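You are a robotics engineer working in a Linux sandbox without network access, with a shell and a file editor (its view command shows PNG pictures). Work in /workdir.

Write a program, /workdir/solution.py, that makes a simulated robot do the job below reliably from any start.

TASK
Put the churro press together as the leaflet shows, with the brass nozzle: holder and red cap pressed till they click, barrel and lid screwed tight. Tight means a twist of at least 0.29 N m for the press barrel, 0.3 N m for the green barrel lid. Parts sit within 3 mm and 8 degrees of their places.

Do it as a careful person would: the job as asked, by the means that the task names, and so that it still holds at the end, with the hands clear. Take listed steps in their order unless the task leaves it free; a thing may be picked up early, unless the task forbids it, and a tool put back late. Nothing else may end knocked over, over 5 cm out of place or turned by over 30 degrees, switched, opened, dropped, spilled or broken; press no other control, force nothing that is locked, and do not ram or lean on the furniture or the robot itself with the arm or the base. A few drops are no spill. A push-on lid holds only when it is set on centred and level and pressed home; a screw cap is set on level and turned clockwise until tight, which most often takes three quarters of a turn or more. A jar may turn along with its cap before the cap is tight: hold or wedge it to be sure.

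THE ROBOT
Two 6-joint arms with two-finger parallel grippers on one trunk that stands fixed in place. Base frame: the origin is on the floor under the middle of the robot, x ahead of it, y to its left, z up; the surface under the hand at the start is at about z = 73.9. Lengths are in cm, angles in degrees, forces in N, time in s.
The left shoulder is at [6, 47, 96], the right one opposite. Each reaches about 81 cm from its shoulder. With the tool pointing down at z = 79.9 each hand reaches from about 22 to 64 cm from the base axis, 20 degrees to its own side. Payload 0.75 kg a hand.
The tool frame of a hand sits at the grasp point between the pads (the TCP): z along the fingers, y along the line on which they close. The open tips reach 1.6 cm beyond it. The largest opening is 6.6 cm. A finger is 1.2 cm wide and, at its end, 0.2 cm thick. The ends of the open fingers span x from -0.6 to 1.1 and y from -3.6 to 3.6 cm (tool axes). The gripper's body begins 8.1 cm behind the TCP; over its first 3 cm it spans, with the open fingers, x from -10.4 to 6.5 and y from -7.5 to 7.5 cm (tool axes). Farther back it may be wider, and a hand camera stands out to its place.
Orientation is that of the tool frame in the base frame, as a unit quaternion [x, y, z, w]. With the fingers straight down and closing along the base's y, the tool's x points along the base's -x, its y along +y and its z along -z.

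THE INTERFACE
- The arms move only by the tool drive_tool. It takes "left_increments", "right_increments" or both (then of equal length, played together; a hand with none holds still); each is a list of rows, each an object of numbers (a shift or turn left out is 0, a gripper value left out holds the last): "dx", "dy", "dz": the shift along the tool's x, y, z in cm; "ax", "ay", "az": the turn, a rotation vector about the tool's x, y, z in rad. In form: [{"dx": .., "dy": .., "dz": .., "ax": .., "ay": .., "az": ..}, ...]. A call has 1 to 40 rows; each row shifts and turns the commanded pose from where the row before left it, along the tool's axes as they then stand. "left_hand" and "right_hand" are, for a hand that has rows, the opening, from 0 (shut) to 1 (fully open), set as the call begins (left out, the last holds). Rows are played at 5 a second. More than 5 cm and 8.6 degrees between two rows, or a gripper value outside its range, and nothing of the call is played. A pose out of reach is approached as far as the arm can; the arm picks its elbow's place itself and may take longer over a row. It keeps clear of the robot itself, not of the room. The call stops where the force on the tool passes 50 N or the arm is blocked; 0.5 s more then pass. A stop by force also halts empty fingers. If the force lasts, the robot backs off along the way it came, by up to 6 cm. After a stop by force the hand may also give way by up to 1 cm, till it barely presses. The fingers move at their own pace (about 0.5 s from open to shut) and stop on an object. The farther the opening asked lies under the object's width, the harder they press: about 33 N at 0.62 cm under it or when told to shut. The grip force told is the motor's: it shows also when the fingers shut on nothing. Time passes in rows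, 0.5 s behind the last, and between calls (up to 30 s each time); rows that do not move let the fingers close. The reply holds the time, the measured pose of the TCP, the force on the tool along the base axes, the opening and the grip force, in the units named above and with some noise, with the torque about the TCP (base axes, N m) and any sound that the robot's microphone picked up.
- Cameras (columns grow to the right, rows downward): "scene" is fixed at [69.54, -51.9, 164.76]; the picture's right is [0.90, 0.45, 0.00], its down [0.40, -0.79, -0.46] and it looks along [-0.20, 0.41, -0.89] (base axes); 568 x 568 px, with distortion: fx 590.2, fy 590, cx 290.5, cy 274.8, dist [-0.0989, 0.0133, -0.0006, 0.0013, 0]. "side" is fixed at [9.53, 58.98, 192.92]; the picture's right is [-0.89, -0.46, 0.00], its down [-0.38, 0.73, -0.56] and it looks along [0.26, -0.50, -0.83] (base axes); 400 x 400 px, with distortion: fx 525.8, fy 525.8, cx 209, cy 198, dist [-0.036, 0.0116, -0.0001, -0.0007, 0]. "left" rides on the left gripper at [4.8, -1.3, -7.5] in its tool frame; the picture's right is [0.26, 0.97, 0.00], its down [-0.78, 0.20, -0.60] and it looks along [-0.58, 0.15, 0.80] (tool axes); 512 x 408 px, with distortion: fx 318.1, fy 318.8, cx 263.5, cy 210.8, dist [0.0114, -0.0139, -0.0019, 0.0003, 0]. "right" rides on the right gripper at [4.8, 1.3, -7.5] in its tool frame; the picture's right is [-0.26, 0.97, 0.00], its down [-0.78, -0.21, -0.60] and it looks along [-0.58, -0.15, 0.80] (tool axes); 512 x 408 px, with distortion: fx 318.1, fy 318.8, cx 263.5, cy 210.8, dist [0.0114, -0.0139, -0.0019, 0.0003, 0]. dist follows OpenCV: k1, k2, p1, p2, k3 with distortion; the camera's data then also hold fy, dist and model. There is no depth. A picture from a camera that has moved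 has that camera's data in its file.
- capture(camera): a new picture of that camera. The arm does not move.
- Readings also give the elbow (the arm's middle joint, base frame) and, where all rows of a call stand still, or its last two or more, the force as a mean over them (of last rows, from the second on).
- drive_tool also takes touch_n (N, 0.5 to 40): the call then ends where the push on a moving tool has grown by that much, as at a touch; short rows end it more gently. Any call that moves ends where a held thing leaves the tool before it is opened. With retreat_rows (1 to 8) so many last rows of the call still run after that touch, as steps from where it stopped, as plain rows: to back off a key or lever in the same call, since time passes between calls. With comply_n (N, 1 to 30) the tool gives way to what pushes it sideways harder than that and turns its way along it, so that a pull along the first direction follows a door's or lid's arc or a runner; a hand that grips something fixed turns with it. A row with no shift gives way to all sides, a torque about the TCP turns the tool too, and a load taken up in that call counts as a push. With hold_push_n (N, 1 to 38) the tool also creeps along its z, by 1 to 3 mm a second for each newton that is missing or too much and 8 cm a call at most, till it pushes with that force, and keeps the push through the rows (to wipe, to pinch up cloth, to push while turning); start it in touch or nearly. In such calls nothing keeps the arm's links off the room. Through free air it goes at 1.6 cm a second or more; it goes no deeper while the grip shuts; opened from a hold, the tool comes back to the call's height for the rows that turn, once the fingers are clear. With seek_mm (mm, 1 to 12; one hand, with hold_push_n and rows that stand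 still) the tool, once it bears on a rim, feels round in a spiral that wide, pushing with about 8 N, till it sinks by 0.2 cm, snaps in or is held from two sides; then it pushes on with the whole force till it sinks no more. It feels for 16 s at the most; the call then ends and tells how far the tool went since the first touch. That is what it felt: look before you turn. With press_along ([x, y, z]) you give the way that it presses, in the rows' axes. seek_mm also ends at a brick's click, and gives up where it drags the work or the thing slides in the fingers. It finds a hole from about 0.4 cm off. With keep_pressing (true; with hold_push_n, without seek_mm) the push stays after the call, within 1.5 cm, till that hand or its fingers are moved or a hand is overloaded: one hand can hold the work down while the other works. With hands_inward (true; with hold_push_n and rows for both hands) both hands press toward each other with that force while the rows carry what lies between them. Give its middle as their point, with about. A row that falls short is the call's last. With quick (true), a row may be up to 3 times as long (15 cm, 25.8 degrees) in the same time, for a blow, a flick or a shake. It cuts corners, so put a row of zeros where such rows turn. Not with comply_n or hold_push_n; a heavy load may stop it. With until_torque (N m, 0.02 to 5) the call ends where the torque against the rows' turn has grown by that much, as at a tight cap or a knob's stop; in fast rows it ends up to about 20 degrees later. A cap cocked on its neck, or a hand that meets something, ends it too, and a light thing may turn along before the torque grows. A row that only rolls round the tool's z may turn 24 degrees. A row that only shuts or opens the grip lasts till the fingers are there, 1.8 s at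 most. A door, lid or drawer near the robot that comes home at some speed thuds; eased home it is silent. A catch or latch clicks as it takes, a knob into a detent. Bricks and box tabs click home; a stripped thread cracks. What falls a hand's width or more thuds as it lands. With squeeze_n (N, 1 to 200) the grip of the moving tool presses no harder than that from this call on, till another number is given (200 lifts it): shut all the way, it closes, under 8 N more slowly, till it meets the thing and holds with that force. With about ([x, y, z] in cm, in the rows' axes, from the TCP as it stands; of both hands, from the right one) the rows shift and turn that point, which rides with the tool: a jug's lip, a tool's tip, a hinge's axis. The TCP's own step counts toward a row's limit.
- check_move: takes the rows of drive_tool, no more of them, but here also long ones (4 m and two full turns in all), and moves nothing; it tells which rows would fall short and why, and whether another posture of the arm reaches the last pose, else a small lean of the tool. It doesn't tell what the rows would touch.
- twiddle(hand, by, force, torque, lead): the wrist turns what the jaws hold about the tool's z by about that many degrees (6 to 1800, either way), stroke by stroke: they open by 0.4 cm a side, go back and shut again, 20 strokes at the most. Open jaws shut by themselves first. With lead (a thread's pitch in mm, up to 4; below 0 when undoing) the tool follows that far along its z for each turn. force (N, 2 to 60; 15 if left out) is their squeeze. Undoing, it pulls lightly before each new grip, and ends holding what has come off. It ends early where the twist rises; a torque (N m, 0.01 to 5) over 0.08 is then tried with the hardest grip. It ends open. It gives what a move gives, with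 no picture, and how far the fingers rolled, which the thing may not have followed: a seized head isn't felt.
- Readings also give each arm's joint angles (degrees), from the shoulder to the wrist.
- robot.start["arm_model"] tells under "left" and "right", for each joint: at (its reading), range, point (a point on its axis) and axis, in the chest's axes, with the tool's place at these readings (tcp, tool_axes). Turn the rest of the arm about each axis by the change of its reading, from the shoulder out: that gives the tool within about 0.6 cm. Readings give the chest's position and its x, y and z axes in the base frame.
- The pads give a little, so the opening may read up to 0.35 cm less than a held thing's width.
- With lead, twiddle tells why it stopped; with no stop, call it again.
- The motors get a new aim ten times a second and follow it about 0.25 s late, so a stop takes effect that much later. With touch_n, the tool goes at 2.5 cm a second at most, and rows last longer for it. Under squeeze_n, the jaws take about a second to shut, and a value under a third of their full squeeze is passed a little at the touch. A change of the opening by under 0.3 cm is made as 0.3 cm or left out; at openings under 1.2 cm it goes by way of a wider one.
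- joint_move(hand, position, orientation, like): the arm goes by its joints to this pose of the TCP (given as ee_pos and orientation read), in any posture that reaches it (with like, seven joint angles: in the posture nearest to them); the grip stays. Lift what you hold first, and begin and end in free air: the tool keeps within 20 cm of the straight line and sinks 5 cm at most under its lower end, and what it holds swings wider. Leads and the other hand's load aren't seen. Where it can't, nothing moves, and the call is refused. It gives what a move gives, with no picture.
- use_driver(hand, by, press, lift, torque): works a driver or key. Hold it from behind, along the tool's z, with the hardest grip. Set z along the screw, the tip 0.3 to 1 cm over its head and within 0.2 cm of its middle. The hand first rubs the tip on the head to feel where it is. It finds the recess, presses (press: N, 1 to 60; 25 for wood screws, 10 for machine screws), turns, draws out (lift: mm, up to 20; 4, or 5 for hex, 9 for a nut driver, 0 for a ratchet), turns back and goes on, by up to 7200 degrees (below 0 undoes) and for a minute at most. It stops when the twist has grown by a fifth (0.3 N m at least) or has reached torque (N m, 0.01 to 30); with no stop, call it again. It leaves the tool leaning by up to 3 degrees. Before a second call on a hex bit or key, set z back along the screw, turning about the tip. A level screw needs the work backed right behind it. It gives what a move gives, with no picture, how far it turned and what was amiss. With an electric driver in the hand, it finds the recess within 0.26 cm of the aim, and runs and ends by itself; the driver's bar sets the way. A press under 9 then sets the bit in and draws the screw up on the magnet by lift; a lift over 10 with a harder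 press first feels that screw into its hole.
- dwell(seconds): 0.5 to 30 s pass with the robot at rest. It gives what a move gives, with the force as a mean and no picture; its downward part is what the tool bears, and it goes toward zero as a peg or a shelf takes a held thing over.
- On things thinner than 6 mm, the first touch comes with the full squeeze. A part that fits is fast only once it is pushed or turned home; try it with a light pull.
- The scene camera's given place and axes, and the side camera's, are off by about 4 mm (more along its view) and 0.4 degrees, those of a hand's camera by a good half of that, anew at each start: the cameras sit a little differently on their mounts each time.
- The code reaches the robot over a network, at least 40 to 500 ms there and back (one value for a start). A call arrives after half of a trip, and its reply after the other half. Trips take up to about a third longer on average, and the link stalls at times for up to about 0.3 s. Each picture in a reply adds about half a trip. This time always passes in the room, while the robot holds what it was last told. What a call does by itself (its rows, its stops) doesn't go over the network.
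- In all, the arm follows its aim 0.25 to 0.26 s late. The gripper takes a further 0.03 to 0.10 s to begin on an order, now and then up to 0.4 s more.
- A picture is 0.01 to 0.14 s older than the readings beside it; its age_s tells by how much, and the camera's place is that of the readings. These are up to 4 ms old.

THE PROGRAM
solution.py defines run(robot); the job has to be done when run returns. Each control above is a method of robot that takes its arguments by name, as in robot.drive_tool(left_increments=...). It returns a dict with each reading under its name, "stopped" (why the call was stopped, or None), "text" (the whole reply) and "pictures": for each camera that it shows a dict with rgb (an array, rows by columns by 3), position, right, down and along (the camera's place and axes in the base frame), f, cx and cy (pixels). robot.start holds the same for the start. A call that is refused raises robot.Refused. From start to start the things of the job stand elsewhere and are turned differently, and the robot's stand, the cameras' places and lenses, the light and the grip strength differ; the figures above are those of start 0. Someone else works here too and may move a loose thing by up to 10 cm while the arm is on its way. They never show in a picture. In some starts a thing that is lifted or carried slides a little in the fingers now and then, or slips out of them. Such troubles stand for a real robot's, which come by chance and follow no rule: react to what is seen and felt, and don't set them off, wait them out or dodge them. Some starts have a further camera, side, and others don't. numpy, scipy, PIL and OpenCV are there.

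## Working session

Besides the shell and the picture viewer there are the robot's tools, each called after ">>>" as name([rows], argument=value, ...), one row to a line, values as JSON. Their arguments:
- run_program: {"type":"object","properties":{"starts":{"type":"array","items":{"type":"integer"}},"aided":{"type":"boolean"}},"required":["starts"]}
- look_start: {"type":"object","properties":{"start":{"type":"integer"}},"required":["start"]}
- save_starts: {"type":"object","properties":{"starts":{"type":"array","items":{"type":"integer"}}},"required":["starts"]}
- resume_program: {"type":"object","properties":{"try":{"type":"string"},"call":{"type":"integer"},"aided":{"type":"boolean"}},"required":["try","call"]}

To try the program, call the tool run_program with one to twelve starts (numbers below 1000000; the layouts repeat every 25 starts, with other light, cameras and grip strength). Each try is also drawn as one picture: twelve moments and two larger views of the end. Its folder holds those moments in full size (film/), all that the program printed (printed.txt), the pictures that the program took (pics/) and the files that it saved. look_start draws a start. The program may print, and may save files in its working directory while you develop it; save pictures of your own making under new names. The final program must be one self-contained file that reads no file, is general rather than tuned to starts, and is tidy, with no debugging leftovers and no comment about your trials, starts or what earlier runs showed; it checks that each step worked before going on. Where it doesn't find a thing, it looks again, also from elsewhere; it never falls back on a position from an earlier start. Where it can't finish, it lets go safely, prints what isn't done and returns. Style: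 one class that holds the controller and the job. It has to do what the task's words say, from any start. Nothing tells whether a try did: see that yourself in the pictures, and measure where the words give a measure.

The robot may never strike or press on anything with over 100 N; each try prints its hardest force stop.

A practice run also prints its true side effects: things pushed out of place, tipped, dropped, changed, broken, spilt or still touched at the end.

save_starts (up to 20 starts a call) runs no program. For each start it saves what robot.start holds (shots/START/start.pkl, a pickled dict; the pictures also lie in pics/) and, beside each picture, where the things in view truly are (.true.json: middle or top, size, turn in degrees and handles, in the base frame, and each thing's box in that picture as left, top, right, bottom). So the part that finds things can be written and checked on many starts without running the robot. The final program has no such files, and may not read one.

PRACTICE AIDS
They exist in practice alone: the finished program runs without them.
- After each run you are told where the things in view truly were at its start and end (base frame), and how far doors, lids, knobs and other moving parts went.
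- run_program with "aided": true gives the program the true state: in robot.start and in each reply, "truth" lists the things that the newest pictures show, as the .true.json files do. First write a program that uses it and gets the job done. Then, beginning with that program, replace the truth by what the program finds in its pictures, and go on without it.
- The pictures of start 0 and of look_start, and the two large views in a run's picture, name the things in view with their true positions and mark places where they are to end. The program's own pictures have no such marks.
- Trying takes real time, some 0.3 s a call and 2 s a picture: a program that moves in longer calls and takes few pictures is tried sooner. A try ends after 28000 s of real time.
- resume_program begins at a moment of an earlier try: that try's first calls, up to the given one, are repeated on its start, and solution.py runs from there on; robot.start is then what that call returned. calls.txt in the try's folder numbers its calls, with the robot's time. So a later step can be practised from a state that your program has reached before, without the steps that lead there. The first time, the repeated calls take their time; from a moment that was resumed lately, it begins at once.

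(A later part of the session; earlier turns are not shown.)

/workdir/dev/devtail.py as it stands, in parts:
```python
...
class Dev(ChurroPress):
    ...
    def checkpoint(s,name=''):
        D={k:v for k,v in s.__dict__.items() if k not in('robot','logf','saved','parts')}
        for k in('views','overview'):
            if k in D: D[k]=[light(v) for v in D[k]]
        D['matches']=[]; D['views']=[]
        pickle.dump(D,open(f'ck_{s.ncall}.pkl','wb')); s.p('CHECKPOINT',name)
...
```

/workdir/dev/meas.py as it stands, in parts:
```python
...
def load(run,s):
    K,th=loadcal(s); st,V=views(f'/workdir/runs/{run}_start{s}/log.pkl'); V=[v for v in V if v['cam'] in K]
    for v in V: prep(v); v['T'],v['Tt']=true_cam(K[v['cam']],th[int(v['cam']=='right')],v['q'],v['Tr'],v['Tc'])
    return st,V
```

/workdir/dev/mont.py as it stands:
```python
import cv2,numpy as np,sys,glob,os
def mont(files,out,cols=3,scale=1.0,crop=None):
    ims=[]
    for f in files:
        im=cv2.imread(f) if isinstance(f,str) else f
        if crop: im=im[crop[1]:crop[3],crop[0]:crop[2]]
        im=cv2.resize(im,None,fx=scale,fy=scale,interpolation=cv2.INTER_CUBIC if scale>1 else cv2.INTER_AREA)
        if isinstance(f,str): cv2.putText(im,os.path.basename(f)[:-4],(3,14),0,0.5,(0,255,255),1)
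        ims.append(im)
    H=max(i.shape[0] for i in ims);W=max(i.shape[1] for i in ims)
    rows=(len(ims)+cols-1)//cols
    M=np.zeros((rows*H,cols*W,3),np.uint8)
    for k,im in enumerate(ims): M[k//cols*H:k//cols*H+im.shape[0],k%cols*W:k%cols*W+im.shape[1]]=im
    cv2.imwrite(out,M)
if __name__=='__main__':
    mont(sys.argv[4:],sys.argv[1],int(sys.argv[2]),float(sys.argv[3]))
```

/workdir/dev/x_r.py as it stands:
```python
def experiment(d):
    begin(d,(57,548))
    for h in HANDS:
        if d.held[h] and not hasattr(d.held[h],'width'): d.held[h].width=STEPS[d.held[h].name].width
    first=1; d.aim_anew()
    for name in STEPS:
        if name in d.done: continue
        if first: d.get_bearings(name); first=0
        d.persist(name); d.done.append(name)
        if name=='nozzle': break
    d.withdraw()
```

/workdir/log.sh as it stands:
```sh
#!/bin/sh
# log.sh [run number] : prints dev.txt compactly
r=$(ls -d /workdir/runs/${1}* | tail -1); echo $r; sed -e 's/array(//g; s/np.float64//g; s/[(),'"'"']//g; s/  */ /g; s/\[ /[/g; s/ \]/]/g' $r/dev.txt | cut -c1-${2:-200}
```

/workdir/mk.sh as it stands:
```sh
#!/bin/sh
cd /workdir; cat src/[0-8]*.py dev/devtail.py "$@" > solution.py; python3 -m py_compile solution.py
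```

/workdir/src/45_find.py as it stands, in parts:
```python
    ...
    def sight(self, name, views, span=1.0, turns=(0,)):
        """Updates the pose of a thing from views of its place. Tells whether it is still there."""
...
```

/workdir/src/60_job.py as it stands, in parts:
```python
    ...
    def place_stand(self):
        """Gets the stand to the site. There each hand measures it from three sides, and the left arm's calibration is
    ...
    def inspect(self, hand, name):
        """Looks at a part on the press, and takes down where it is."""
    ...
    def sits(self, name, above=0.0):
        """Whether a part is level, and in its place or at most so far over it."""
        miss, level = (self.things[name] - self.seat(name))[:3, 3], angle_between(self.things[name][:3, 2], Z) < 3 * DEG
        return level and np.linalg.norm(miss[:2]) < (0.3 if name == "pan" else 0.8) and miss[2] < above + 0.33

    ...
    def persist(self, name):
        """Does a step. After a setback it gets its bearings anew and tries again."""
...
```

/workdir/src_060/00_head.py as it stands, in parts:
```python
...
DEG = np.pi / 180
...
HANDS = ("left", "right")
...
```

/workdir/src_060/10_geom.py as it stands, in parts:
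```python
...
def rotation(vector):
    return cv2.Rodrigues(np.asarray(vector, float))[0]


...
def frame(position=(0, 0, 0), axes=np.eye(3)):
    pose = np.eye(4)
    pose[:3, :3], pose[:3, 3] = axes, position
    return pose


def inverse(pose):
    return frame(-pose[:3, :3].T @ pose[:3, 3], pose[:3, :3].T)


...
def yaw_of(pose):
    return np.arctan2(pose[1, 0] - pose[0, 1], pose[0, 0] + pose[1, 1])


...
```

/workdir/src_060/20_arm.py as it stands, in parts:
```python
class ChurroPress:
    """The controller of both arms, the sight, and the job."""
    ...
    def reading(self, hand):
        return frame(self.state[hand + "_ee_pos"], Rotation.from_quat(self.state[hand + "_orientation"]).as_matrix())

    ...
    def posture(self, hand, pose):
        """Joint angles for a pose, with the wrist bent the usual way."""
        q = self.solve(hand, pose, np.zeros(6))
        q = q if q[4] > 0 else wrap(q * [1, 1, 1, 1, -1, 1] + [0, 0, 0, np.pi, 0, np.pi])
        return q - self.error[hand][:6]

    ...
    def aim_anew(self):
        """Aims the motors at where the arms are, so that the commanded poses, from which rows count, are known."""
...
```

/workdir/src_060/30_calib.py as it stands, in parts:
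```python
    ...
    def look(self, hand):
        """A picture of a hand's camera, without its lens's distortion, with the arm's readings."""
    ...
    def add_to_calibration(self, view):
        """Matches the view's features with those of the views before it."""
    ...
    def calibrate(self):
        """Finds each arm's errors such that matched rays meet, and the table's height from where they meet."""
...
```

View /workdir/pics/a.png

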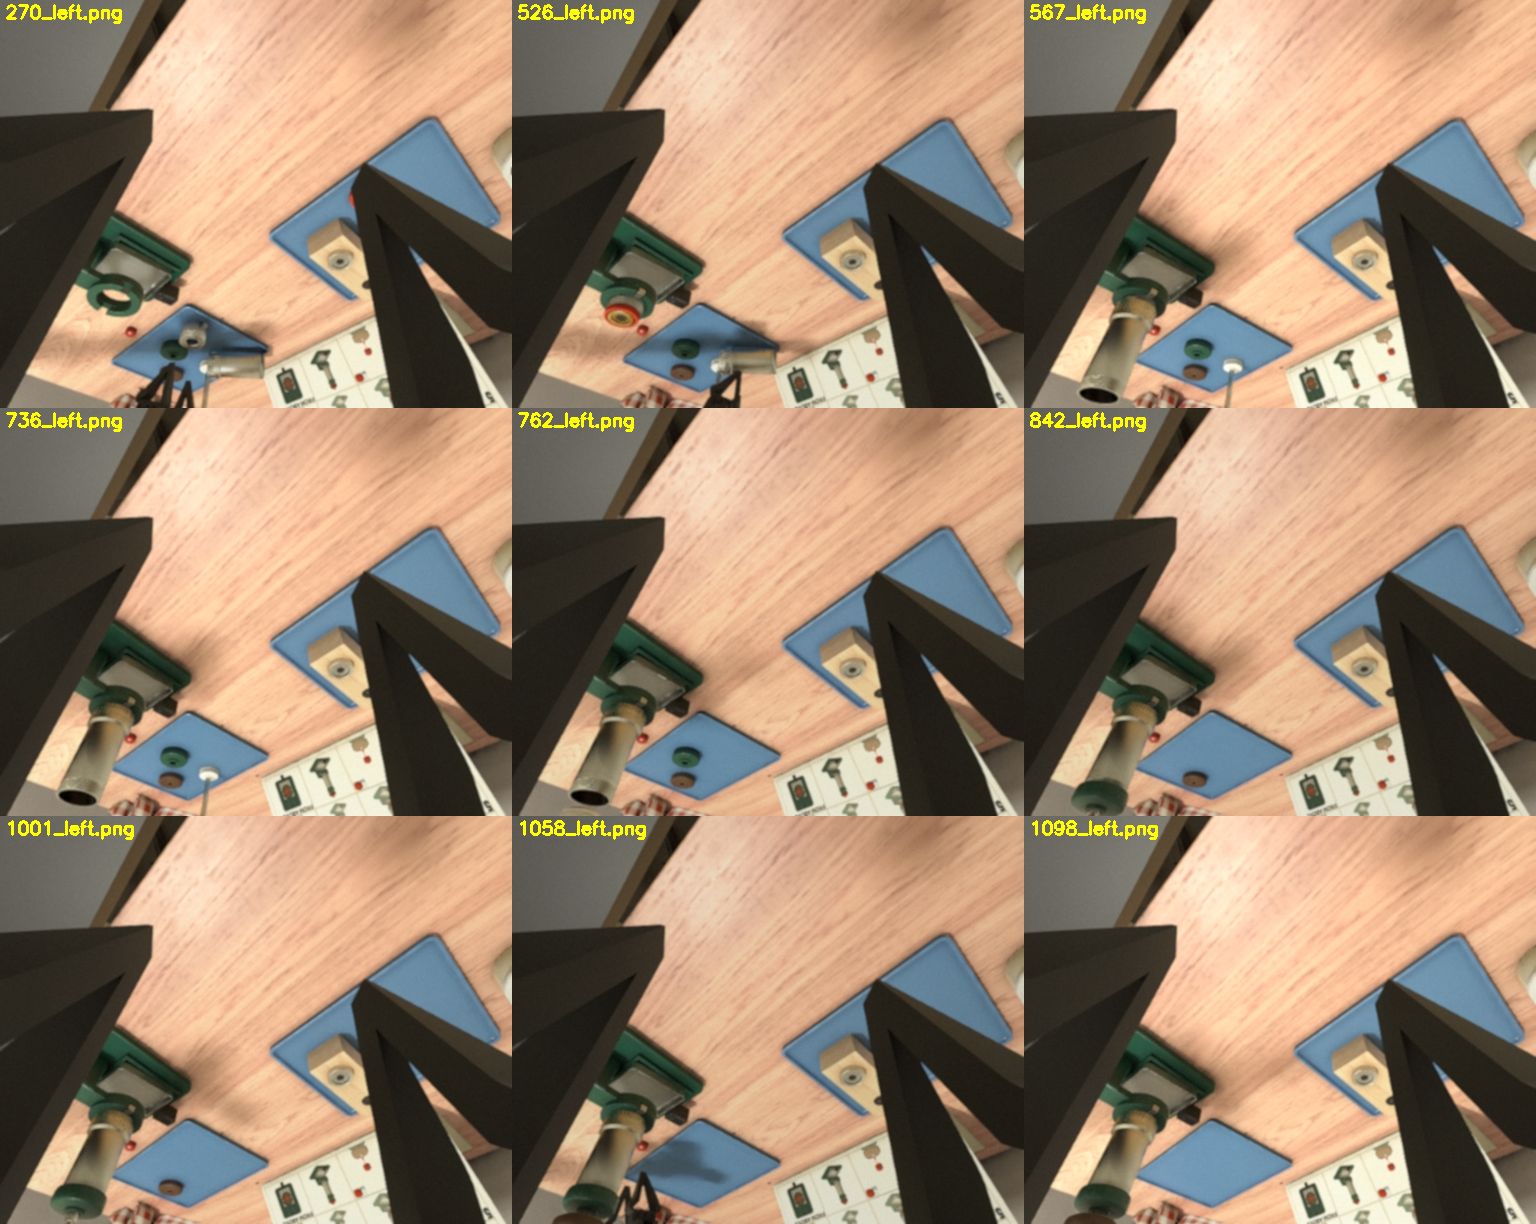

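```bash
cd /workdir && grep -n capture runs/060_start208/calls.txt | sed -n 25,50p | tr '\n' ';'; cat runs/060_start208/pics/193_left.json; cat res.sh; cat dev/off.py
```

```text
118:118 220.8 s capture;120:120 224.6 s capture;122:122 228.3 s capture;125:125 235.8 s capture;127:127 239.5 s capture;129:129 243.3 s capture;133:133 249.2 s capture;135:135 251.1 s capture;136:136 251.3 s capture;144:144 262.2 s capture;147:147 274.9 s capture;148:148 275.1 s capture;164:164 300.3 s capture;166:166 304.2 s capture;168:168 308.0 s capture;170:170 311.2 s capture;188:188 331.6 s capture;191:191 340.2 s capture;193:193 343.9 s capture;195:195 347.7 s capture;198:198 355.4 s capture;200:200 359.4 s capture;202:202 363.1 s capture;205:205 371.6 s capture;207:207 375.4 s capture;209:209 379.1 s capture;{"position": [23.65, 11.5, 99.56], "right": [0.6781, 0.7296, -0.0886], "down": [0.5659, -0.4412, 0.6966], "along": [0.4691, -0.5224, -0.7121], "f": 318.1, "cx": 263.5, "cy": 210.8, "fy": 318.8, "dist": [0.0114, -0.0139, -0.0019, 0.0003, 0], "model": "radial", "age_s": 0.101}#!/bin/sh
# res.sh RUN CALL BEARINGS LAST : build a program that goes on from a checkpoint up to step LAST
cat > /workdir/dev/x_r.py <<EOF
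def experiment(d):
    begin(d,($1,$2))
    for h in HANDS:
        if d.held[h] and not hasattr(d.held[h],'width'): d.held[h].width=STEPS[d.held[h].name].width
    first=$3; d.aim_anew()
    for name in STEPS:
        if name in d.done: continue
        if first: d.get_bearings(name); first=0
        d.persist(name); d.done.append(name)
        if name=='$4': break
    d.withdraw()
EOF
/workdir/mk.sh dev/x_r.py
import sys,pickle,glob,numpy as np,cv2
sys.path[:0]=['/workdir/dev','/workdir']
exec(''.join(open(f).read() for f in sorted(glob.glob('/workdir/src/[0-8]*.py'))),globals())
from mont import mont
np.set_printoptions(precision=2,suppress=True,linewidth=200)
def offline(start=0):
    if not hasattr(ChurroPress,'start_job'): ChurroPress.start_job=lambda s:None
    return ChurroPress(SimpleNamespace(start=pickle.load(open(f'/workdir/shots/{start}/start.pkl','rb'))))
def lastrun(s,k=-1): return sorted(glob.glob(f'/workdir/runs/*_start{s}'))[k]
def loadviews(run):
    V,info=pickle.load(open(run+'/views.pkl','rb')); d=offline(); d.table=info['table']; d.error=info['error']; d.cloud=info['cloud']
    for v in V: v.camera,v.tool=d.true_poses(v)
    return d,V
def ortho(v,O,ex,ey,xr,yr,ppc=30,grid=1,gain=1.4):
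    xs=np.arange(xr[0],xr[1],1/ppc);ys=np.arange(yr[1],yr[0],-1/ppc)
    uv=ChurroPress.project(v,np.array(O)+xs[None,:,None]*np.array(ex)+ys[:,None,None]*np.array(ey)).astype(np.float32)
    im=cv2.remap(v.rgb[...,::-1],uv[...,0],uv[...,1],cv2.INTER_CUBIC); im=np.clip(255*(im/255.)**(1/gain),0,255).astype(np.uint8).copy()
    if grid:
        for x in np.arange(np.ceil(xr[0]),xr[1],grid):
            for y in np.arange(np.ceil(yr[0]),yr[1],grid):
                c=(int(round((x-xr[0])*ppc)),int(round((yr[1]-y)*ppc))); cv2.circle(im,c,2 if x==0 or y==0 else 1,(0,0,255) if x%5==0 or y%5==0 else(255,255,255),-1)
    return im
def loadviews(run,develop=True):
    V,info=pickle.load(open(run+'/views.pkl','rb')); d=offline(); d.table=info['table']; d.error=info['error']; d.cloud=info['cloud']
    for v in V:
        v.camera,v.tool=d.true_poses(v)
        if hasattr(v,'distortion'):
            m=cv2.initUndistortRectifyMap(v.lens,v.distortion,None,v.lens,v.rgb.shape[1::-1],cv2.CV_32F); v.rgb=cv2.remap(v.rgb,*m,cv2.INTER_CUBIC,borderMode=cv2.BORDER_REPLICATE); del v.distortion
        if develop: d.develop(v)
    return d,V
NAMES=dict(stand='green press stand',pan='drip pan',holder='nozzle holder',nozzle='brass star nozzle',seal='red seal ring',barrel='press barrel',plunger='plunger',lid='green barrel lid',disc='wooden palm disc',cap='red end cap',steel_nozzle='plain steel nozzle',left_tray='nozzle tray',right_tray='plunger tray')
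def truepose(truth,n):
    t=truth[NAMES[n]]; R=rotation(Z*(t['yaw']+90)*DEG); c=np.array(t['centre'])
    return frame(c-Z*t['size'][2]/2+R@{'stand':-X,'pan':1.8*X}.get(n,0*X),R)
def overlay(d,v,n,pose,scene=(),size=300,margin=1.2,gain=1.8):
    part=d.parts[n]; eye=v.camera[:3,3]; pts=carry(pose,d.outline(part,carry(inverse(pose),eye))[:,:3])
    px=d.project(v,pts[~d.hidden(pts,eye,[(n,pose),*scene])])
    c=(px.min(0)+px.max(0))/2; k=size/(np.ptp(px,axis=0).max()*margin+6)
    M=np.array([[k,0,size/2-k*c[0]],[0,k,size/2-k*c[1]]]); im=cv2.warpAffine(v.rgb[...,::-1],M,(size,size),flags=cv2.INTER_CUBIC)
    im=np.clip(255*(im/255.)**(1/gain),0,255).astype(np.uint8).copy()
    for p in px: cv2.circle(im,tuple(np.round((M@[*p,1])*16).astype(int)),16,(255,0,255),-1,cv2.LINE_AA,4)
    return im
ChurroPress.p=lambda s,*a:print(*[round(float(x),2) if isinstance(x,(float,np.floating)) else x for x in a]) if getattr(s,'verbose',1) else None
ChurroPress.off=lambda s,*a:''
def loadck(run,call):
    d=offline(); d.__dict__.update(pickle.load(open(glob.glob(f'/workdir/runs/{run}*/ck_{call}.pkl')[0],'rb'))); return d
```

```bash
cd /workdir && cat > solution.py <<'EOF'
def run(robot):
    r = robot.capture(camera="left")
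    for t in r["truth"]:
        if "pan" in t["name"] or "stand" in t["name"]:
            print({k: t[k] for k in t if k != "box"})
EOF
```

```text
(no output)
```

>>> resume_program(try="060_start208", call=168, aided=true)

```text
start 208: the program ran to its end; ended at 308 s after 1 calls; force stops 0; side effects: none; picture: runs/061_start208/film.png
truly, at the start (base frame, cm): green press stand middle [47.8, 3.8, 79.0], turned 73.0 degrees; drip pan middle [59.1, 34.1, 76.7], turned -96.0 degrees; brass star nozzle middle [61.6, 25.1, 77.7], turned 113.0 degrees; red seal ring middle [50.1, 30.0, 75.7], turned -96.0 degrees; plunger middle [59.2, -21.9, 82.1], turned -95.0 degrees; wooden palm disc middle [54.3, -30.1, 76.1], turned -131.0 degrees; nozzle holder middle [49.0, -12.0, 77.0], turned -95.0 degrees; press barrel middle [60.9, -13.7, 78.2], turned -143.0 degrees; green barrel lid middle [49.8, -20.9, 76.3], turned -104.0 degrees; red end cap middle [40.1, -21.8, 75.5], turned 115.0 degrees; plunger tray middle [53.7, -21.9, 75.3], turned -95.0 degrees; plain steel nozzle middle [53.0, 21.4, 77.8], turned -96.0 degrees
truly, at the end (base frame, cm): green press stand middle [30.2, 2.0, 79.0], turned 86.0 degrees; drip pan middle [33.9, 1.6, 78.0], turned 86.0 degrees; brass star nozzle middle [61.6, 25.1, 77.7], turned 113.0 degrees; red seal ring middle [50.1, 30.0, 75.7], turned -96.0 degrees; plunger middle [59.2, -21.9, 82.1], turned -95.0 degrees; wooden palm disc middle [54.3, -30.1, 76.1], turned -131.0 degrees; nozzle holder middle [49.0, -12.0, 77.0], turned -95.0 degrees; press barrel middle [60.9, -13.7, 78.2], turned -143.0 degrees; green barrel lid middle [49.8, -20.9, 76.3], turned -104.0 degrees; red end cap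 middle [40.1, -21.8, 75.5], turned 115.0 degrees; plain steel nozzle middle [53.0, 21.4, 77.8], turned -96.0 degrees; plunger tray middle [53.7, -21.9, 75.3], turned -95.0 degrees; nozzle tray middle [56.7, 27.6, 77.0], turned -96.0 degrees
{'name': 'green press stand', 'centre': [30.2, 2.0, 79.0], 'size': [14.0, 17.0, 8.7], 'yaw': 86.0, 'tilt': 0, 'foot_top_z': [74.7, 83.4]}
{'name': 'drip pan', 'centre': [33.9, 1.6, 78.0], 'size': [9.0, 13.6, 2.8], 'yaw': 86.0, 'tilt': 4, 'foot_top_z': [76.2, 79.9]}
```

```bash
cd /workdir && cat > dev/x_pan.py <<'EOF'
def experiment(d):
    d.aim_anew(); d.persist('pan'); d.done.append('pan'); d.checkpoint('after'); d.place_stand(); d.checkpoint('placed')
EOF
./mk.sh dev/x_pan.py; grep -h "inspect pan" runs/0[45]*/dev.txt | cut -c1-170 | tail -70; grep -h "lean pan" runs/0[45]*/dev.txt | cut -c1-170 | tail -70 | awk '{printf "%s/%s/%s  ", $5,$6,$7}'
```

```text
[151 290s] inspect pan 3 0.62 0.66 [ 0.   -0.03  0.1 ] [-0.04  0.91] ('true', array([-0.9 , -0.14,  1.65]), 0.0, 0)
[172 312s] inspect pan 3 0.56 0.6 [-0.06  0.1   0.25] [-0.28  0.06] ('true', array([-1.11,  0.1 ,  1.65]), -1.0, 0)
[189 309s] inspect pan 3 0.67 0.62 [-0.09  0.09  0.18] [-0.15  0.12] ('true', array([-1.01,  0.03,  1.65]), -1.0, 0)
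[174 311s] inspect pan 3 0.66 0.65 [0.04 0.13 0.11] [0.   0.49] ('true', array([-1.  ,  0.07,  1.55]), 0.0, 0)
[143 269s] inspect pan 3 0.7 0.68 [-0.55  0.07  0.05] [-0.06  0.58] ('true', array([-1.5 , -0.02,  1.55]), 1.0, 0)
[204 436s] inspect pan 3 0.7 0.67 [-0.52  0.01  0.07] [ 0.33 -0.41] ('true', array([-1.5 , -0.02,  1.55]), 1.0, 0)
[258 504s] inspect pan 3 0.66 0.66 [-0.05 -0.04  0.54] [-4.21 -1.15] ('true', array([-0.9 , -0.04,  1.85]), 1.0, 4)
[319 670s] inspect pan 3 0.68 0.66 [-0.08 -0.05  0.54] [-4.24 -1.03] ('true', array([-0.9 , -0.04,  1.85]), 1.0, 4)
[363 728s] inspect pan 3 0.64 0.63 [0.   0.08 0.08] [-0.03 -0.98] ('true', array([-1.  ,  0.07,  1.55]), 0.0, 0)
[150 263s] inspect pan 3 0.64 0.57 [0.1  0.08 0.03] [1.29 0.89] ('true', array([-1.  , -0.03,  1.55]), -1.0, 0)
[160 274s] inspect pan 3 0.6 0.57 [ 0.6 -0.4  1. ] [-1.76  4.93] ('true', array([-0.43, -0.43,  2.25]), -4.0, 7)
[221 433s] inspect pan 3 0.45 0.49 [ 0.77 -0.01 -0.4 ] [ 1.64 -0.65] ('true', array([-0.43, -0.43,  2.25]), -4.0, 7)
[146 320s] inspect pan 3 0.66 0.6 [-0.02  0.01  0.09] [ 0.08 -0.04] ('true', array([-1.  ,  0.07,  1.55]), -1.0, 0)
[152 292s] inspect pan 3 0.65 0.62 [ 0.01 -0.02  0.06] [-0.07  0.5 ] ('true', array([-1.  , -0.07,  1.65]), -1.0, 0)
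[177 402s] inspect pan 3 0.55 0.6 [ 0.07 -0.03  0.25] [-0.17 -0.52] ('true', array([-1.  , -0.17,  1.65]), 0.0, 0)
[143 258s] inspect pan 3 0.65 0.63 [-0.05 -0.01  0.13] [ 0.16 -0.33] ('true', array([-1.  ,  0.07,  1.65]), -1.0, 0)
[204 443s] inspect pan 3 0.65 0.66 [-0.02 -0.11  0.13] [-0.31  0.66] ('true', array([-0.9 , -0.16,  1.65]), 0.0, 0)
[213 386s] inspect pan 3 0.71 0.57 [0.13 0.09 0.08] [1.4  0.98] ('true', array([-1.  , -0.1 ,  1.65]), 0.0, 0)
[172 442s] inspect pan 3 0.62 0.59 [ 0.01 -0.11  0.12] [-0.06  0.38] ('true', array([-1.01, -0.17,  1.65]), 0.0, 0)
[143 270s] inspect pan 3 0.62 0.62 [-0.02 -0.11  0.09] [-0.59  0.29] ('true', array([-0.92, -0.14,  1.55]), 0.0, 0)
[146 274s] inspect pan 3 0.62 0.65 [ 0.01 -0.12  0.08] [-0.02  0.43] ('true', array([-1.  , -0.13,  1.65]), 0.0, 0)
[150 331s] inspect pan 3 0.64 0.57 [0.08 0.1  0.04] [1.35 1.01] ('true', array([-0.9 , -0.07,  1.65]), 0.0, 0)
[142 276s] inspect pan 3 0.58 0.62 [-0.02 -0.09  0.21] [-1.24 -0.59] ('true', array([-1.  , -0.1 ,  1.55]), 0.0, 0)
[142 271s] inspect pan 3 0.63 0.63 [ 0.   -0.1   0.08] [-0.16  0.67] ('true', array([-1.  , -0.07,  1.65]), 0.0, 0)
[210 373s] inspect pan 3 0.62 0.64 [ 0.08 -0.09  0.14] [ 0.69 -0.38] ('true', array([-1.  , -0.13,  1.65]), 0.0, 0)
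[209 401s] inspect pan 3 0.67 0.69 [-0.58 -0.22  0.09] [-0.08 -0.48] ('true', array([-1.53, -0.12,  1.55]), 0.0, 0)
[230 441s] inspect pan 3 0.65 0.67 [-0.06  0.03  0.08] [-0.01 -0.23] ('true', array([-1.01,  0.03,  1.55]), 0.0, 0)
[267 539s] inspect pan 3 0.57 0.61 [ 0.04 -0.02  0.19] [-1.4   0.16] ('true', array([-1.  , -0.03,  1.55]), 0.0, 0)
[309 621s] inspect pan 3 0.59 0.61 [-0.12 -0.06  0.2 ] [-1.27 -0.63] ('true', array([-1.1 ,  0.  ,  1.55]), -1.0, 0)
[133 272s] inspect pan 3 0.62 0.6 [-0.01 -0.07  0.12] [ 0.66 -0.7 ] ('true', array([-1.  , -0.07,  1.65]), 0.0, 0)
[175 355s] inspect pan 3 0.65 0.61 [-0.23 -0.17  0.12] [-0.44  0.04] ('true', array([-1.2 , -0.07,  1.65]), 0.0, 0)
[198 397s] inspect pan 3 0.64 0.58 [0.06 0.05 0.13] [0.44 0.23] ('true', array([-0.9 ,  0.14,  1.65]), 0.0, 0)
[157 290s] inspect pan 3 0.67 0.59 [ 0.09 -0.03 -0.01] [ 0.92 -0.61] ('true', array([-1.01, -0.  ,  1.65]), 0.0, 0)
[198 364s] inspect pan 3 0.55 0.6 [ 0.13 -0.03  0.03] [ 2.08 -1.39] ('true', array([-1.1 , -0.13,  1.65]), 1.0, 0)
[219 407s] inspect pan 3 0.57 0.6 [ 0.03  0.05 -0.1 ] [ 1.31 -0.3 ] ('true', array([-1.  , -0.13,  1.65]), 0.0, 0)
[144 302s] inspect pan 3 0.7 0.65 [ 0.11 -0.04  0.54] [-3.93  0.79] ('true', array([-0.81, -0.05,  1.95]), 0.0, 4)
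[204 481s] inspect pan 3 0.69 0.64 [ 0.12 -0.06  0.58] [-3.95  0.72] ('true', array([-0.81, -0.05,  1.95]), 0.0, 4)
[246 545s] inspect pan 3 0.67 0.63 [-0.  -0.1  0.1] [-0.01  0.43] ('true', array([-1.  , -0.17,  1.65]), 0.0, 0)
[293 638s] inspect pan 3 0.68 0.69 [-0.1  -0.01  0.08] [-0.   -0.32] ('true', array([-1.  ,  0.1 ,  1.65]), -1.0, 0)
[146 260s] inspect pan 3 0.6 0.66 [ 0.   -0.08  0.01] [-0.44 -0.94] ('true', array([-1.  , -0.03,  1.55]), 0.0, 0)
[195 341s] inspect pan 3 0.61 0.67 [-0.43  0.05  0.11] [-0.28 -0.07] ('true', array([-1.3 ,  0.11,  1.55]), -2.0, 0)
[216 377s] inspect pan 3 0.61 0.63 [-0.02  0.05  0.15] [-0.13 -0.32] ('true', array([-1.  ,  0.1 ,  1.55]), -1.0, 0)
[138 311s] inspect pan 3 0.64 0.63 [0.   0.1  0.14] [ 0.68 -0.67] ('true', array([-1.  ,  0.13,  1.65]), 0.0, 0)
[198 426s] inspect pan 3 0.6 0.66 [-0.42 -0.02  0.11] [-0.45 -0.63] ('true', array([-1.41, -0.01,  1.65]), -2.0, 0)
[218 470s] inspect pan 3 0.59 0.61 [-0.03  0.06  0.13] [-0.64 -0.67] ('true', array([-1.  ,  0.07,  1.65]), 0.0, 0)
[146 284s] inspect pan 3 0.64 0.61 [ 0.03 -0.07  0.12] [0.18 0.32] ('true', array([-0.91, -0.04,  1.65]), 0.0, 0)
[197 371s] inspect pan 3 0.65 0.61 [-0.05 -0.1   0.07] [-0.08 -0.17] ('true', array([-1.  , -0.07,  1.65]), 0.0, 0)
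[204 438s] inspect pan 3 0.65 0.61 [-0.01 -0.09  0.09] [-0.18 -0.22] ('true', array([-1.  , -0.07,  1.65]), -1.0, 0)
[244 518s] inspect pan 3 0.68 0.64 [-0.06 -0.03  0.12] [ 0.1  -0.32] ('true', array([-1.1 , -0.03,  1.65]), -1.0, 0)
[146 304s] inspect pan 3 0.63 0.63 [-0.05  0.01  0.09] [-0.08  0.51] ('true', array([-1.1 , -0.03,  1.65]), -1.0, 0)
[188 393s] inspect pan 3 0.63 0.64 [-0.02  0.03 -0.04] [-0.41  0.28] ('true', array([-1.1 ,  0.  ,  1.65]), -1.0, 0)
[147 264s] inspect pan 3 0.67 0.62 [-0.1  -0.03  0.1 ] [-0.41  0.1 ] ('true', array([-1.02, -0.  ,  1.55]), -1.0, 0)
[192 344s] inspect pan 3 0.62 0.6 [-0.04  0.01  0.1 ] [-0.05 -0.43] ('true', array([-1.  ,  0.03,  1.55]), -1.0, 0)
[247 536s] inspect pan 3 0.63 0.66 [ 0.08 -0.12  0.01] [0.2  0.55] ('true', array([-0.9 , -0.03,  1.55]), 0.0, 0)
[296 615s] inspect pan 3 0.6 0.62 [-0.1  -0.19  0.11] [ 0.01 -0.21] ('true', array([-1.11, -0.1 ,  1.55]), 0.0, 0)
[380 802s] inspect pan 3 0.6 0.64 [-0.06 -0.16  0.07] [-0.07  0.02] ('true', array([-1.01, -0.1 ,  1.55]), -1.0, 0)
[466 992s] inspect pan 3 0.6 0.62 [-0.06 -0.15  0.07] [-0.1  0.4] ('true', array([-1.01, -0.1 ,  1.55]), -1.0, 0)
[296 623s] inspect pan 3 0.65 0.57 [-0.08 -0.03  0.14] [ 0.46 -0.62] ('true', array([-1.01,  0.  ,  1.65]), -1.0, 0)
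[341 703s] inspect pan 3 0.61 0.6 [-0.13 -0.01  0.14] [-0.11 -1.07] ('true', array([-1.  ,  0.1 ,  1.65]), -1.0, 0)
[360 738s] inspect pan 3 0.6 0.57 [-0.07  0.07  0.09] [-0.78 -1.22] ('true', array([-1.  ,  0.1 ,  1.65]), 0.0, 0)
[448 934s] inspect pan 3 0.59 0.59 [-0.07  0.1   0.14] [-0.89 -0.86] ('true', array([-1.  ,  0.1 ,  1.65]), 0.0, 0)
[211 429s] inspect pan 3 0.58 0.63 [-0.08  0.    0.12] [-1.7  -0.62] ('true', array([-1.  , -0.1 ,  1.55]), 0.0, 0)
[254 504s] inspect pan 3 0.64 0.65 [-0.1  -0.02 -0.04] [-0.87 -1.98] ('true', array([-1.1 ,  0.07,  1.55]), -1.0, 0)
[339 700s] inspect pan 3 0.62 0.63 [-0.13  0.09  0.03] [-0.11  0.4 ] ('true', array([-1.1 ,  0.07,  1.55]), -1.0, 0)
[358 734s] inspect pan 3 0.62 0.62 [ 0.01 -0.09  0.04] [0.08 0.03] ('true', array([-1.  , -0.03,  1.55]), 0.0, 0)
[221 459s] inspect pan 3 0.57 0.59 [0.04 0.06 0.24] [-0.52 -0.25] ('true', array([-1.  ,  0.  ,  1.65]), 0.0, 0)
[267 542s] inspect pan 3 0.65 0.64 [-0.18 -0.1   0.11] [-0.29 -0.45] ('true', array([-1.1 , -0.07,  1.65]), 0.0, 0)
[287 580s] inspect pan 3 0.63 0.6 [ 0.   -0.04  0.13] [-0.28 -0.3 ] ('true', array([-0.9 ,  0.04,  1.65]), 0.0, 0)
[369 782s] inspect pan 3 0.63 0.6 [ 0.   -0.06  0.11] [-0.23 -0.61] ('true', array([-0.9 ,  0.04,  1.65]), 0.0, 0)
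0.67/0.68/0.49  0.65/0.66/0.24  0.57/0.58/2.79  0.59/0.59/1.87  0.62/0.63/0.4  0.65/0.65/0.23  0.64/0.64/0.43  0.67/0.67/1.31  0.55/0.55/2.94  0.57/0.57/2.12  0.7/0.71/4.47  0.69/0.69/4.36  0.67/0.67/0.45  0.68/0.68/0.44  0.6/0.6/1.03  0.61/0.61/0.3  0.61/0.61/0.48  0.64/0.65/0.71  0.6/0.61/0.69  0.59/0.59/1.21  0.64/0.65/0.57  0.65/0.65/0.19  0.65/0.65/0.2  0.68/0.68/0.29  0.63/0.63/0.81  0.63/0.63/0.74  0.67/0.68/0.59  0.62/0.62/0.45  0.63/0.63/0.72  0.6/0.61/0.49  0.6/0.6/0.59  0.6/0.6/0.26  0.65/0.66/0.87  0.61/0.62/2.49  0.6/0.61/1.27  0.59/0.6/2.7  0.58/0.55/2.56  0.64/0.64/2.55  0.62/0.62/2.64  0.62/0.6/2.53  0.57/0.58/1.52  0.65/0.64/0.39  0.63/0.63/0.48  0.63/0.64/0.67  
```

>>> run_program(starts=[208], aided=true)

```text
start 208: the program ran to its end; ended at 382 s after 213 calls; force stops 0; side effects: none; picture: runs/062_start208/film.png
truly, at the start (base frame, cm): green press stand middle [47.8, 3.8, 79.0], turned 73.0 degrees; drip pan middle [59.1, 34.1, 76.7], turned -96.0 degrees; brass star nozzle middle [61.6, 25.1, 77.7], turned 113.0 degrees; red seal ring middle [50.1, 30.0, 75.7], turned -96.0 degrees; plunger middle [59.2, -21.9, 82.1], turned -95.0 degrees; wooden palm disc middle [54.3, -30.1, 76.1], turned -131.0 degrees; nozzle holder middle [49.0, -12.0, 77.0], turned -95.0 degrees; press barrel middle [60.9, -13.7, 78.2], turned -143.0 degrees; green barrel lid middle [49.8, -20.9, 76.3], turned -104.0 degrees; red end cap middle [40.1, -21.8, 75.5], turned 115.0 degrees; plunger tray middle [53.7, -21.9, 75.3], turned -95.0 degrees; plain steel nozzle middle [53.0, 21.4, 77.8], turned -96.0 degrees
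truly, at the end (base frame, cm): green press stand middle [30.1, -2.9, 79.0], turned 86.0 degrees; drip pan middle [33.9, -3.1, 77.7], turned 86.0 degrees; brass star nozzle middle [61.6, 25.1, 77.7], turned 113.0 degrees; red seal ring middle [50.1, 30.0, 75.7], turned -96.0 degrees; plunger middle [59.2, -21.9, 82.1], turned -95.0 degrees; wooden palm disc middle [54.3, -30.1, 76.1], turned -131.0 degrees; nozzle holder middle [49.0, -12.0, 77.0], turned -95.0 degrees; press barrel middle [60.9, -13.7, 78.2], turned -143.0 degrees; green barrel lid middle [49.8, -20.9, 76.3], turned -104.0 degrees; red end cap middle [40.1, -21.8, 75.5], turned 115.0 degrees; plunger tray middle [53.7, -21.9, 75.3], turned -95.0 degrees; plain steel nozzle middle [53.0, 21.4, 77.8], turned -96.0 degrees; nozzle tray middle [56.7, 27.6, 77.0], turned -96.0 degrees
```

```bash
cd /workdir && cat > dev/unaided.py <<'EOF'
exec(open('/workdir/dev/off.py').read())
import json
from PIL import Image
class Replay(ChurroPress):
    def __init__(s,run):
        s.rundir=glob.glob(f'/workdir/runs/{run}')[0]
        st=pickle.load(open('/workdir/shots/0/start.pkl','rb'))
        ChurroPress.__init__(s,SimpleNamespace(start=st))
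        s.mount={}
        for h in HANDS:
            p=st['pictures'][h]; s.mount[h]=inverse(s.reading(h))@frame(p['position'],Rotation.from_matrix(np.c_[p['right'],p['down'],p['along']]).as_matrix())
        s.files={int(f.split('/')[-1].split('_')[0]):f for f in glob.glob(s.rundir+'/pics/*.png') if '/000_' not in f}
        s.verbose=0
        vs=[s.view(n) for n in sorted(s.files)[:18]]
        for v in vs: s.add_to_calibration(v)
        s.calibrate(); s.first=vs; s.verbose=1
    def view(s,n,opening=6.59):
        f=s.files[n]; h=f.split('_')[-1][:-4]; p=json.load(open(f[:-4]+'.json')); p['rgb']=np.array(Image.open(f).convert('RGB'))
        cam=frame(p['position'],Rotation.from_matrix(np.c_[p['right'],p['down'],p['along']]).as_matrix()); tool=cam@inverse(s.mount[h])
        q=s.posture(h,tool)+s.error[h][:6]
        s.call=lambda *a,**k:{'pictures':{h:p}}; s.joints=lambda hh:q; s.reading=lambda hh:tool; s.opening=lambda hh:opening
        v=s.look(h); v.n=n; return v
EOF
cat > /tmp/t.py <<'EOF'
exec(open('/workdir/dev/unaided.py').read())
d=Replay('060_start208'); print(d.table)
for stand_views,pan_views,c,yaw in (((139,142,144),(193,195,197),(30.2,2.0),86),((220,222,224),(235,237,240),(30.2,-3.2),84)):
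    R=rotation(Z*(yaw+90)*DEG); d.things['stand']=frame(np.array([*c,d.table])-R@X,R)
    d.sight('stand',[d.view(n) for n in stand_views],1.5,np.arange(-9,10,3)*DEG); P=d.things['stand']; print(P[:3,3],yaw_of(P)/DEG)
    L=[n for n in sorted(d.files) if n>stand_views[-1]][:3]
    d.sight('stand',[d.view(n) for n in L]); d.error['left'][12:15]+=P[:3,3]-d.things['stand'][:3,3]
    d.things['stand']=frame(P[:3,3],rotation(Z*yaw_of(d.things['stand'])))
    V=[d.view(n) for n in pan_views]; d.views_of=lambda *a,**k:V; d.rel=lambda n:''
    d.inspect('left','pan'); print(d.sits('pan'))
EOF
python3 /tmp/t.py; ./log.sh 062_start208 170 | grep -E "pan" | tail -30
```

```text
74.91999999999922
sight stand 0.57 0.52 0.8 [ 0.48  0.1  -0.03] 
[31.68  2.03 74.89] 175.34394347328012
sight stand 0.59 0.55 0.84 [-0.04 -0.13 -0.11] 
lean pan 0.64 0.66 5.08
inspect pan 3 0.64 0.48 [ 0.04 -0.03  0.53] [ 3.86 -0.49] 
False
sight stand 0.6 0.53 0.74 [ 0.4   0.54 -0.06] 
[31.6  -2.77 74.86] 175.56954759673195
sight stand 0.58 0.5 0.84 [0.06 0.02 0.02] 
lean pan 0.61 0.62 4.75
inspect pan 3 0.61 0.58 [0.25 0.03 0.21] [ 3.31 -2.72] 
True
[44 92s] find pan [0.66 0.6] off [0.73 0.06 -0.14] tilt 0 0
[126 242s] CHECKPOINT pan
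[130 248s] place pan 0.69 439
[133 250s] sight pan 0.77 0.53 0.73 [-0.19 0.15 0.31] off [0.53 0.2 0.16] tilt 0 0
[133 250s] TAKE pan left 0.0 3.9 1.32
[141 260s] load pan 0.55 0.6 [-0.07 -0.06 0.11] [0.21 -0.5 -0.05] off [0.56 0.07 0.] tilt 1 0
[145 273s] load pan 0.58 0.58 [0.05 0.01 -0.01] [-0.15 -0.15 0.79] off [0.33 0.28 -0.04] tilt 0 0
[153 285s] pan -0.45 0.25 6 believed [-1.77 0.55 2.43] [0.03 -6.1] true [-1.84 0.48 2.45] 0.0 6
[155 286s] pan 0.45 0.25 6 believed [-1.73 -0.15 2.47] [-0.02 -6.2] true [-1.9 -0.23 2.45] 0.0 6
[157 288s] pan 0.45 0.1 0 believed [-1.6 -0.2 1.94] [-0.19 -0.43] true [-1.71 -0.01 1.95] 0.0 0
[159 289s] pan 0 -0.15 0 believed [-1.72 0.01 1.66] [-0.18 0.02] true [-1.82 0.18 1.65] 0.0 0
[172 310s] lean pan 0.63 0.63 0.77
[172 310s] inspect pan 3 0.63 0.54 [0.04 -0.08 -0.3] [-0.51 -0.09] true [-1.02 0.13 1.65] 0.0 0
[213 381s] lean pan 0.61 0.63 2.41
[213 381s] inspect pan 3 0.61 0.61 [0.11 -0.05 0.02] [1.16 -1.8] true [-1. -0.07 1.65] 0.0 0
```

```bash
cd /workdir && ./log.sh 062_start208 170 | grep -E "stand" | tail -30; grep -h "sight stand" runs/05[4-9]*/dev.txt | cut -c1-140 | awk 'NR%3==0' | tail -50
```

```text
[44 92s] find stand [0.68 0.62] off [0.49 0.03 0.04] tilt 0 0
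[46 125s] sight stand 0.58 0.35 0.65 [0.01 0.05 0.02] off [0.5 0.08 0.07] tilt 0 0
[66 147s] sight stand 0.55 0.34 0.62 [-0.35 -0.37 0.01] off [0.52 0.08 0.06] tilt 0 0
[69 156s] sight stand 0.64 0.41 0.56 [-0.1 0.05 -0.03] off [0.41 0.14 0.02] tilt 0 0
[91 180s] sight stand 0.63 0.4 0.59 [-0.21 -0.12 -0.01] off [0.33 0.2 0.05] tilt 0 0
[94 190s] sight stand 0.57 0.32 0.64 [0.19 -0.02 -0.02] off [0.49 0.19 0.02] tilt 0 0
[112 210s] sight stand 0.58 0.35 0.67 [-0.36 -0.28 -0.06] off [0.47 0.21 -0.01] tilt 1 0
[119 227s] sight stand 0.58 0.51 0.8 [-0.03 -0.01 -0.] off [0.45 0.19 -0.01] tilt 0 0
[126 242s] sight stand 0.58 0.54 0.82 [0.03 -0.08 0.] off [0.47 0.13 -0.01] tilt 1 0
[132 250s] place stand 0.73 551
[144 273s] place stand 0.73 550
[174 313s] sight stand 0.6 0.36 0.66 [0.03 0.12 -0.02] off [0.47 0.23 -0.03] tilt 1 0
[192 333s] sight stand 0.59 0.35 0.65 [-0.09 -0.31 -0.02] off [0.42 0.28 -0.04] tilt 1 0
[199 350s] sight stand 0.57 0.53 0.76 [0. -0.09 -0.03] off [0.44 0.17 -0.06] tilt 0 0
[206 365s] sight stand 0.6 0.55 0.82 [-0. 0.05 0.08] off [0.42 0.22 0.02] tilt 1 0
[150 338s] sight stand 0.62 0.29 0.72 [-0.67 -0.04  0.06] ('off', array([-0.2, -0. ,  0.1]), 'tilt', 0, 0)
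[207 450s] sight stand 0.66 0.34 0.64 [-0.04 -0.06  0.1 ] ('off', array([-0.22, -0.08,  0.11]), 'tilt', 0, 0)
[237 500s] sight stand 0.61 0.56 0.79 [ 0.    0.04 -0.01] ('off', array([-0.18, -0.03, -0.  ]), 'tilt', 0, 0)
[46 141s] sight stand 0.63 0.34 0.62 [-0.18  0.05  0.11] ('off', array([-0.26, -0.53,  0.  ]), 'tilt', 0, 0)
[103 227s] sight stand 0.59 0.51 0.78 [ 0.09  0.08 -0.15] ('off', array([-0.17, -0.36, -0.12]), 'tilt', 0, 0)
[174 356s] sight stand 0.59 0.52 0.75 [-0.08 -0.04  0.1 ] ('off', array([-0.25, -0.4 ,  0.02]), 'tilt', 0, 0)
[362 778s] sight stand 0.58 0.52 0.58 [-0.05 -0.02  0.12] ('off', array([-0.26, -0.36,  0.01]), 'tilt', 0, 0)
[863 1672s] sight stand 0.62 0.54 0.47 [-0.06  0.07 -0.08] ('off', array([-0.21, -0.33, -0.06]), 'tilt', 0, 0)
[89 169s] sight stand 0.51 0.3 0.66 [-0.51 -0.16  0.21] ('off', array([ 0.78, -0.85,  0.12]), 'tilt', 0, 0)
[150 275s] sight stand 0.57 0.31 0.7 [-0.02 -0.02  0.07] ('off', array([ 0.82, -0.8 ,  0.07]), 'tilt', 0, 0)
[185 328s] sight stand 0.55 0.51 0.7 [-0.04  0.01 -0.02] ('off', array([ 0.76, -0.8 , -0.02]), 'tilt', 0, 0)
[46 125s] sight stand 0.13 0.04 0.31 [-0.88 -0.21 -0.11] ('off', array([ 5.27,  0.81, -0.41]), 'tilt', 0, 0)
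[121 286s] sight stand 0.53 0.48 0.82 [ 0.01 -0.04 -0.06] ('off', array([-0.  , -0.15, -0.18]), 'tilt', 1, 0)
[204 473s] sight stand 0.6 0.55 0.76 [-0.    0.02 -0.06] ('off', array([-0.01, -0.13, -0.2 ]), 'tilt', 0, 0)
[282 585s] sight stand 0.57 0.52 0.78 [-0.05  0.02 -0.15] ('off', array([-0.18, -0.15, -0.18]), 'tilt', 0, 0)
[360 760s] sight stand 0.62 0.32 0.64 [-0.01  0.01  0.16] ('off', array([-0.1 , -0.17, -0.08]), 'tilt', 0, 0)
[452 961s] sight stand 0.55 0.51 0.79 [0.02 0.03 0.06] ('off', array([-0.1 , -0.13, -0.14]), 'tilt', 0, 0)
[84 164s] sight stand 0.64 0.34 0.44 [-0.48 -0.12 -0.05] ('off', array([-0.05,  0.39,  0.  ]), 'tilt', 0, 0)
[167 355s] sight stand 0.52 0.49 0.82 [-0.06  0.02 -0.06] ('off', array([-0.06,  0.3 ,  0.01]), 'tilt', 0, 0)
[249 545s] sight stand 0.6 0.54 0.79 [ 0.01  0.04 -0.04] ('off', array([-0.06,  0.32,  0.01]), 'tilt', 0, 0)
[327 671s] sight stand 0.55 0.47 0.79 [ 0.08 -0.01 -0.07] ('off', array([0.02, 0.32, 0.  ]), 'tilt', 0, 0)
[441 918s] sight stand 0.59 0.56 0.77 [ 0.01 -0.   -0.01] ('off', array([0.01, 0.29, 0.01]), 'tilt', 0, 0)
[692 1465s] sight stand 0.56 0.5 0.65 [-0.03  0.05 -0.05] ('off', array([-0.  ,  0.29,  0.  ]), 'tilt', 0, 0)
[812 1768s] sight stand 0.61 0.54 0.67 [-0.    0.   -0.03] ('off', array([-0.01,  0.29, -0.01]), 'tilt', 0, 0)
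[1096 2381s] sight stand 0.55 0.49 0.59 [-0.04  0.06 -0.06] ('off', array([-0. ,  0.3, -0. ]), 'tilt', 0, 0)
[1440 2923s] sight stand 0.59 0.52 0.59 [-0.01  0.   -0.08] ('off', array([0.03, 0.25, 0.03]), 'tilt', 0, 0)
[1539 3135s] sight stand 0.61 0.55 0.62 [-0.    0.01 -0.02] ('off', array([0.02, 0.28, 0.01]), 'tilt', 0, 0)
[46 126s] sight stand 0.62 0.28 0.64 [-0.03  0.05  0.19] ('off', array([ 0.09,  0.54, -0.41]), 'tilt', 0, 0)
[94 192s] sight stand 0.54 0.51 0.77 [ 0.06 -0.1  -0.04] ('off', array([ 0.18,  0.43, -0.53]), 'tilt', 0, 0)
[214 440s] sight stand 0.63 0.33 0.4 [-0.02 -0.05  0.05] ('off', array([ 0.13,  0.45, -0.46]), 'tilt', 0, 0)
[247 489s] sight stand 0.55 0.54 0.72 [ 0.04 -0.02  0.06] ('off', array([ 0.17,  0.49, -0.45]), 'tilt', 0, 0)
[496 1000s] sight stand 0.57 0.49 0.36 [-0.04  0.16  0.04] ('off', array([ 0.17,  0.53, -0.49]), 'tilt', 0, 0)
[715 1352s] sight stand 0.53 0.5 0.55 [0.02 0.02 0.  ] ('off', array([ 0.16,  0.52, -0.51]), 'tilt', 0, 0)
[1062 1941s] sight stand 0.57 0.49 0.35 [-0.06  0.14  0.1 ] ('off', array([ 0.17,  0.5 , -0.47]), 'tilt', 0, 0)
[1375 2447s] sight stand 0.62 0.56 0.36 [-0.05  0.13 -0.08] ('off', array([ 0.16,  0.54, -0.58]), 'tilt', 0, 0)
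[1510 2716s] sight stand 0.51 0.5 0.46 [ 0.11  0.01 -0.1 ] ('off', array([ 0.23,  0.51, -0.69]), 'tilt', 0, 0)
[1798 3179s] sight stand 0.55 0.52 0.46 [-0.08  0.02  0.03] ('off', array([ 0.06,  0.5 , -0.54]), 'tilt', 0, 0)
[2115 3728s] sight stand 0.61 0.57 0.37 [0.03 0.07 0.03] ('off', array([ 0.16,  0.53, -0.56]), 'tilt', 0, 0)
[2334 4080s] sight stand 0.57 0.54 0.43 [-0.04 -0.03  0.05] ('off', array([ 0.09,  0.49, -0.52]), 'tilt', 0, 0)
[91 189s] sight stand 0.59 0.53 0.84 [ 0.03 -0.03 -0.19] ('off', array([-0.02,  0.55,  0.01]), 'tilt', 0, 0)
[175 389s] sight stand 0.53 0.52 0.79 [-0.01  0.01 -0.  ] ('off', array([-0.01,  0.55,  0.03]), 'tilt', 0, 0)
[253 509s] sight stand 0.6 0.53 0.79 [-0.   -0.06 -0.07] ('off', array([0.1 , 0.52, 0.01]), 'tilt', 0, 0)
[362 766s] sight stand 0.55 0.51 0.72 [-0.02  0.02  0.04] ('off', array([0.09, 0.54, 0.05]), 'tilt', 0, 0)
[619 1338s] sight stand 0.59 0.52 0.61 [ 0.    0.07 -0.08] ('off', array([ 0.11,  0.54, -0.01]), 'tilt', 0, 0)
[703 1550s] sight stand 0.55 0.5 0.55 [ 0.03  0.03 -0.01] ('off', array([ 0.14,  0.54, -0.  ]), 'tilt', 0, 0)
[1035 2131s] sight stand 0.51 0.22 0.35 [-0.1  -0.09  0.06] ('off', array([0.  , 0.42, 0.07]), 'tilt', 0, 0)
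[1278 2637s] sight stand 0.62 0.55 0.6 [ 0.01  0.03 -0.1 ] ('off', array([0.13, 0.51, 0.01]), 'tilt', 0, 0)
[1564 3128s] sight stand 0.63 0.55 0.66 [-0.    0.   -0.03] ('off', array([0.13, 0.52, 0.05]), 'tilt', 0, 0)
[1690 3392s] sight stand 0.55 0.51 0.48 [ 0.02 -0.01  0.  ] ('off', array([0.15, 0.51, 0.05]), 'tilt', 0, 0)
[603 1246s] sight stand 0.56 0.49 0.63 [0.04 0.06 0.03] ('off', array([-0.1 , -0.15, -0.17]), 'tilt', 0, 0)
```

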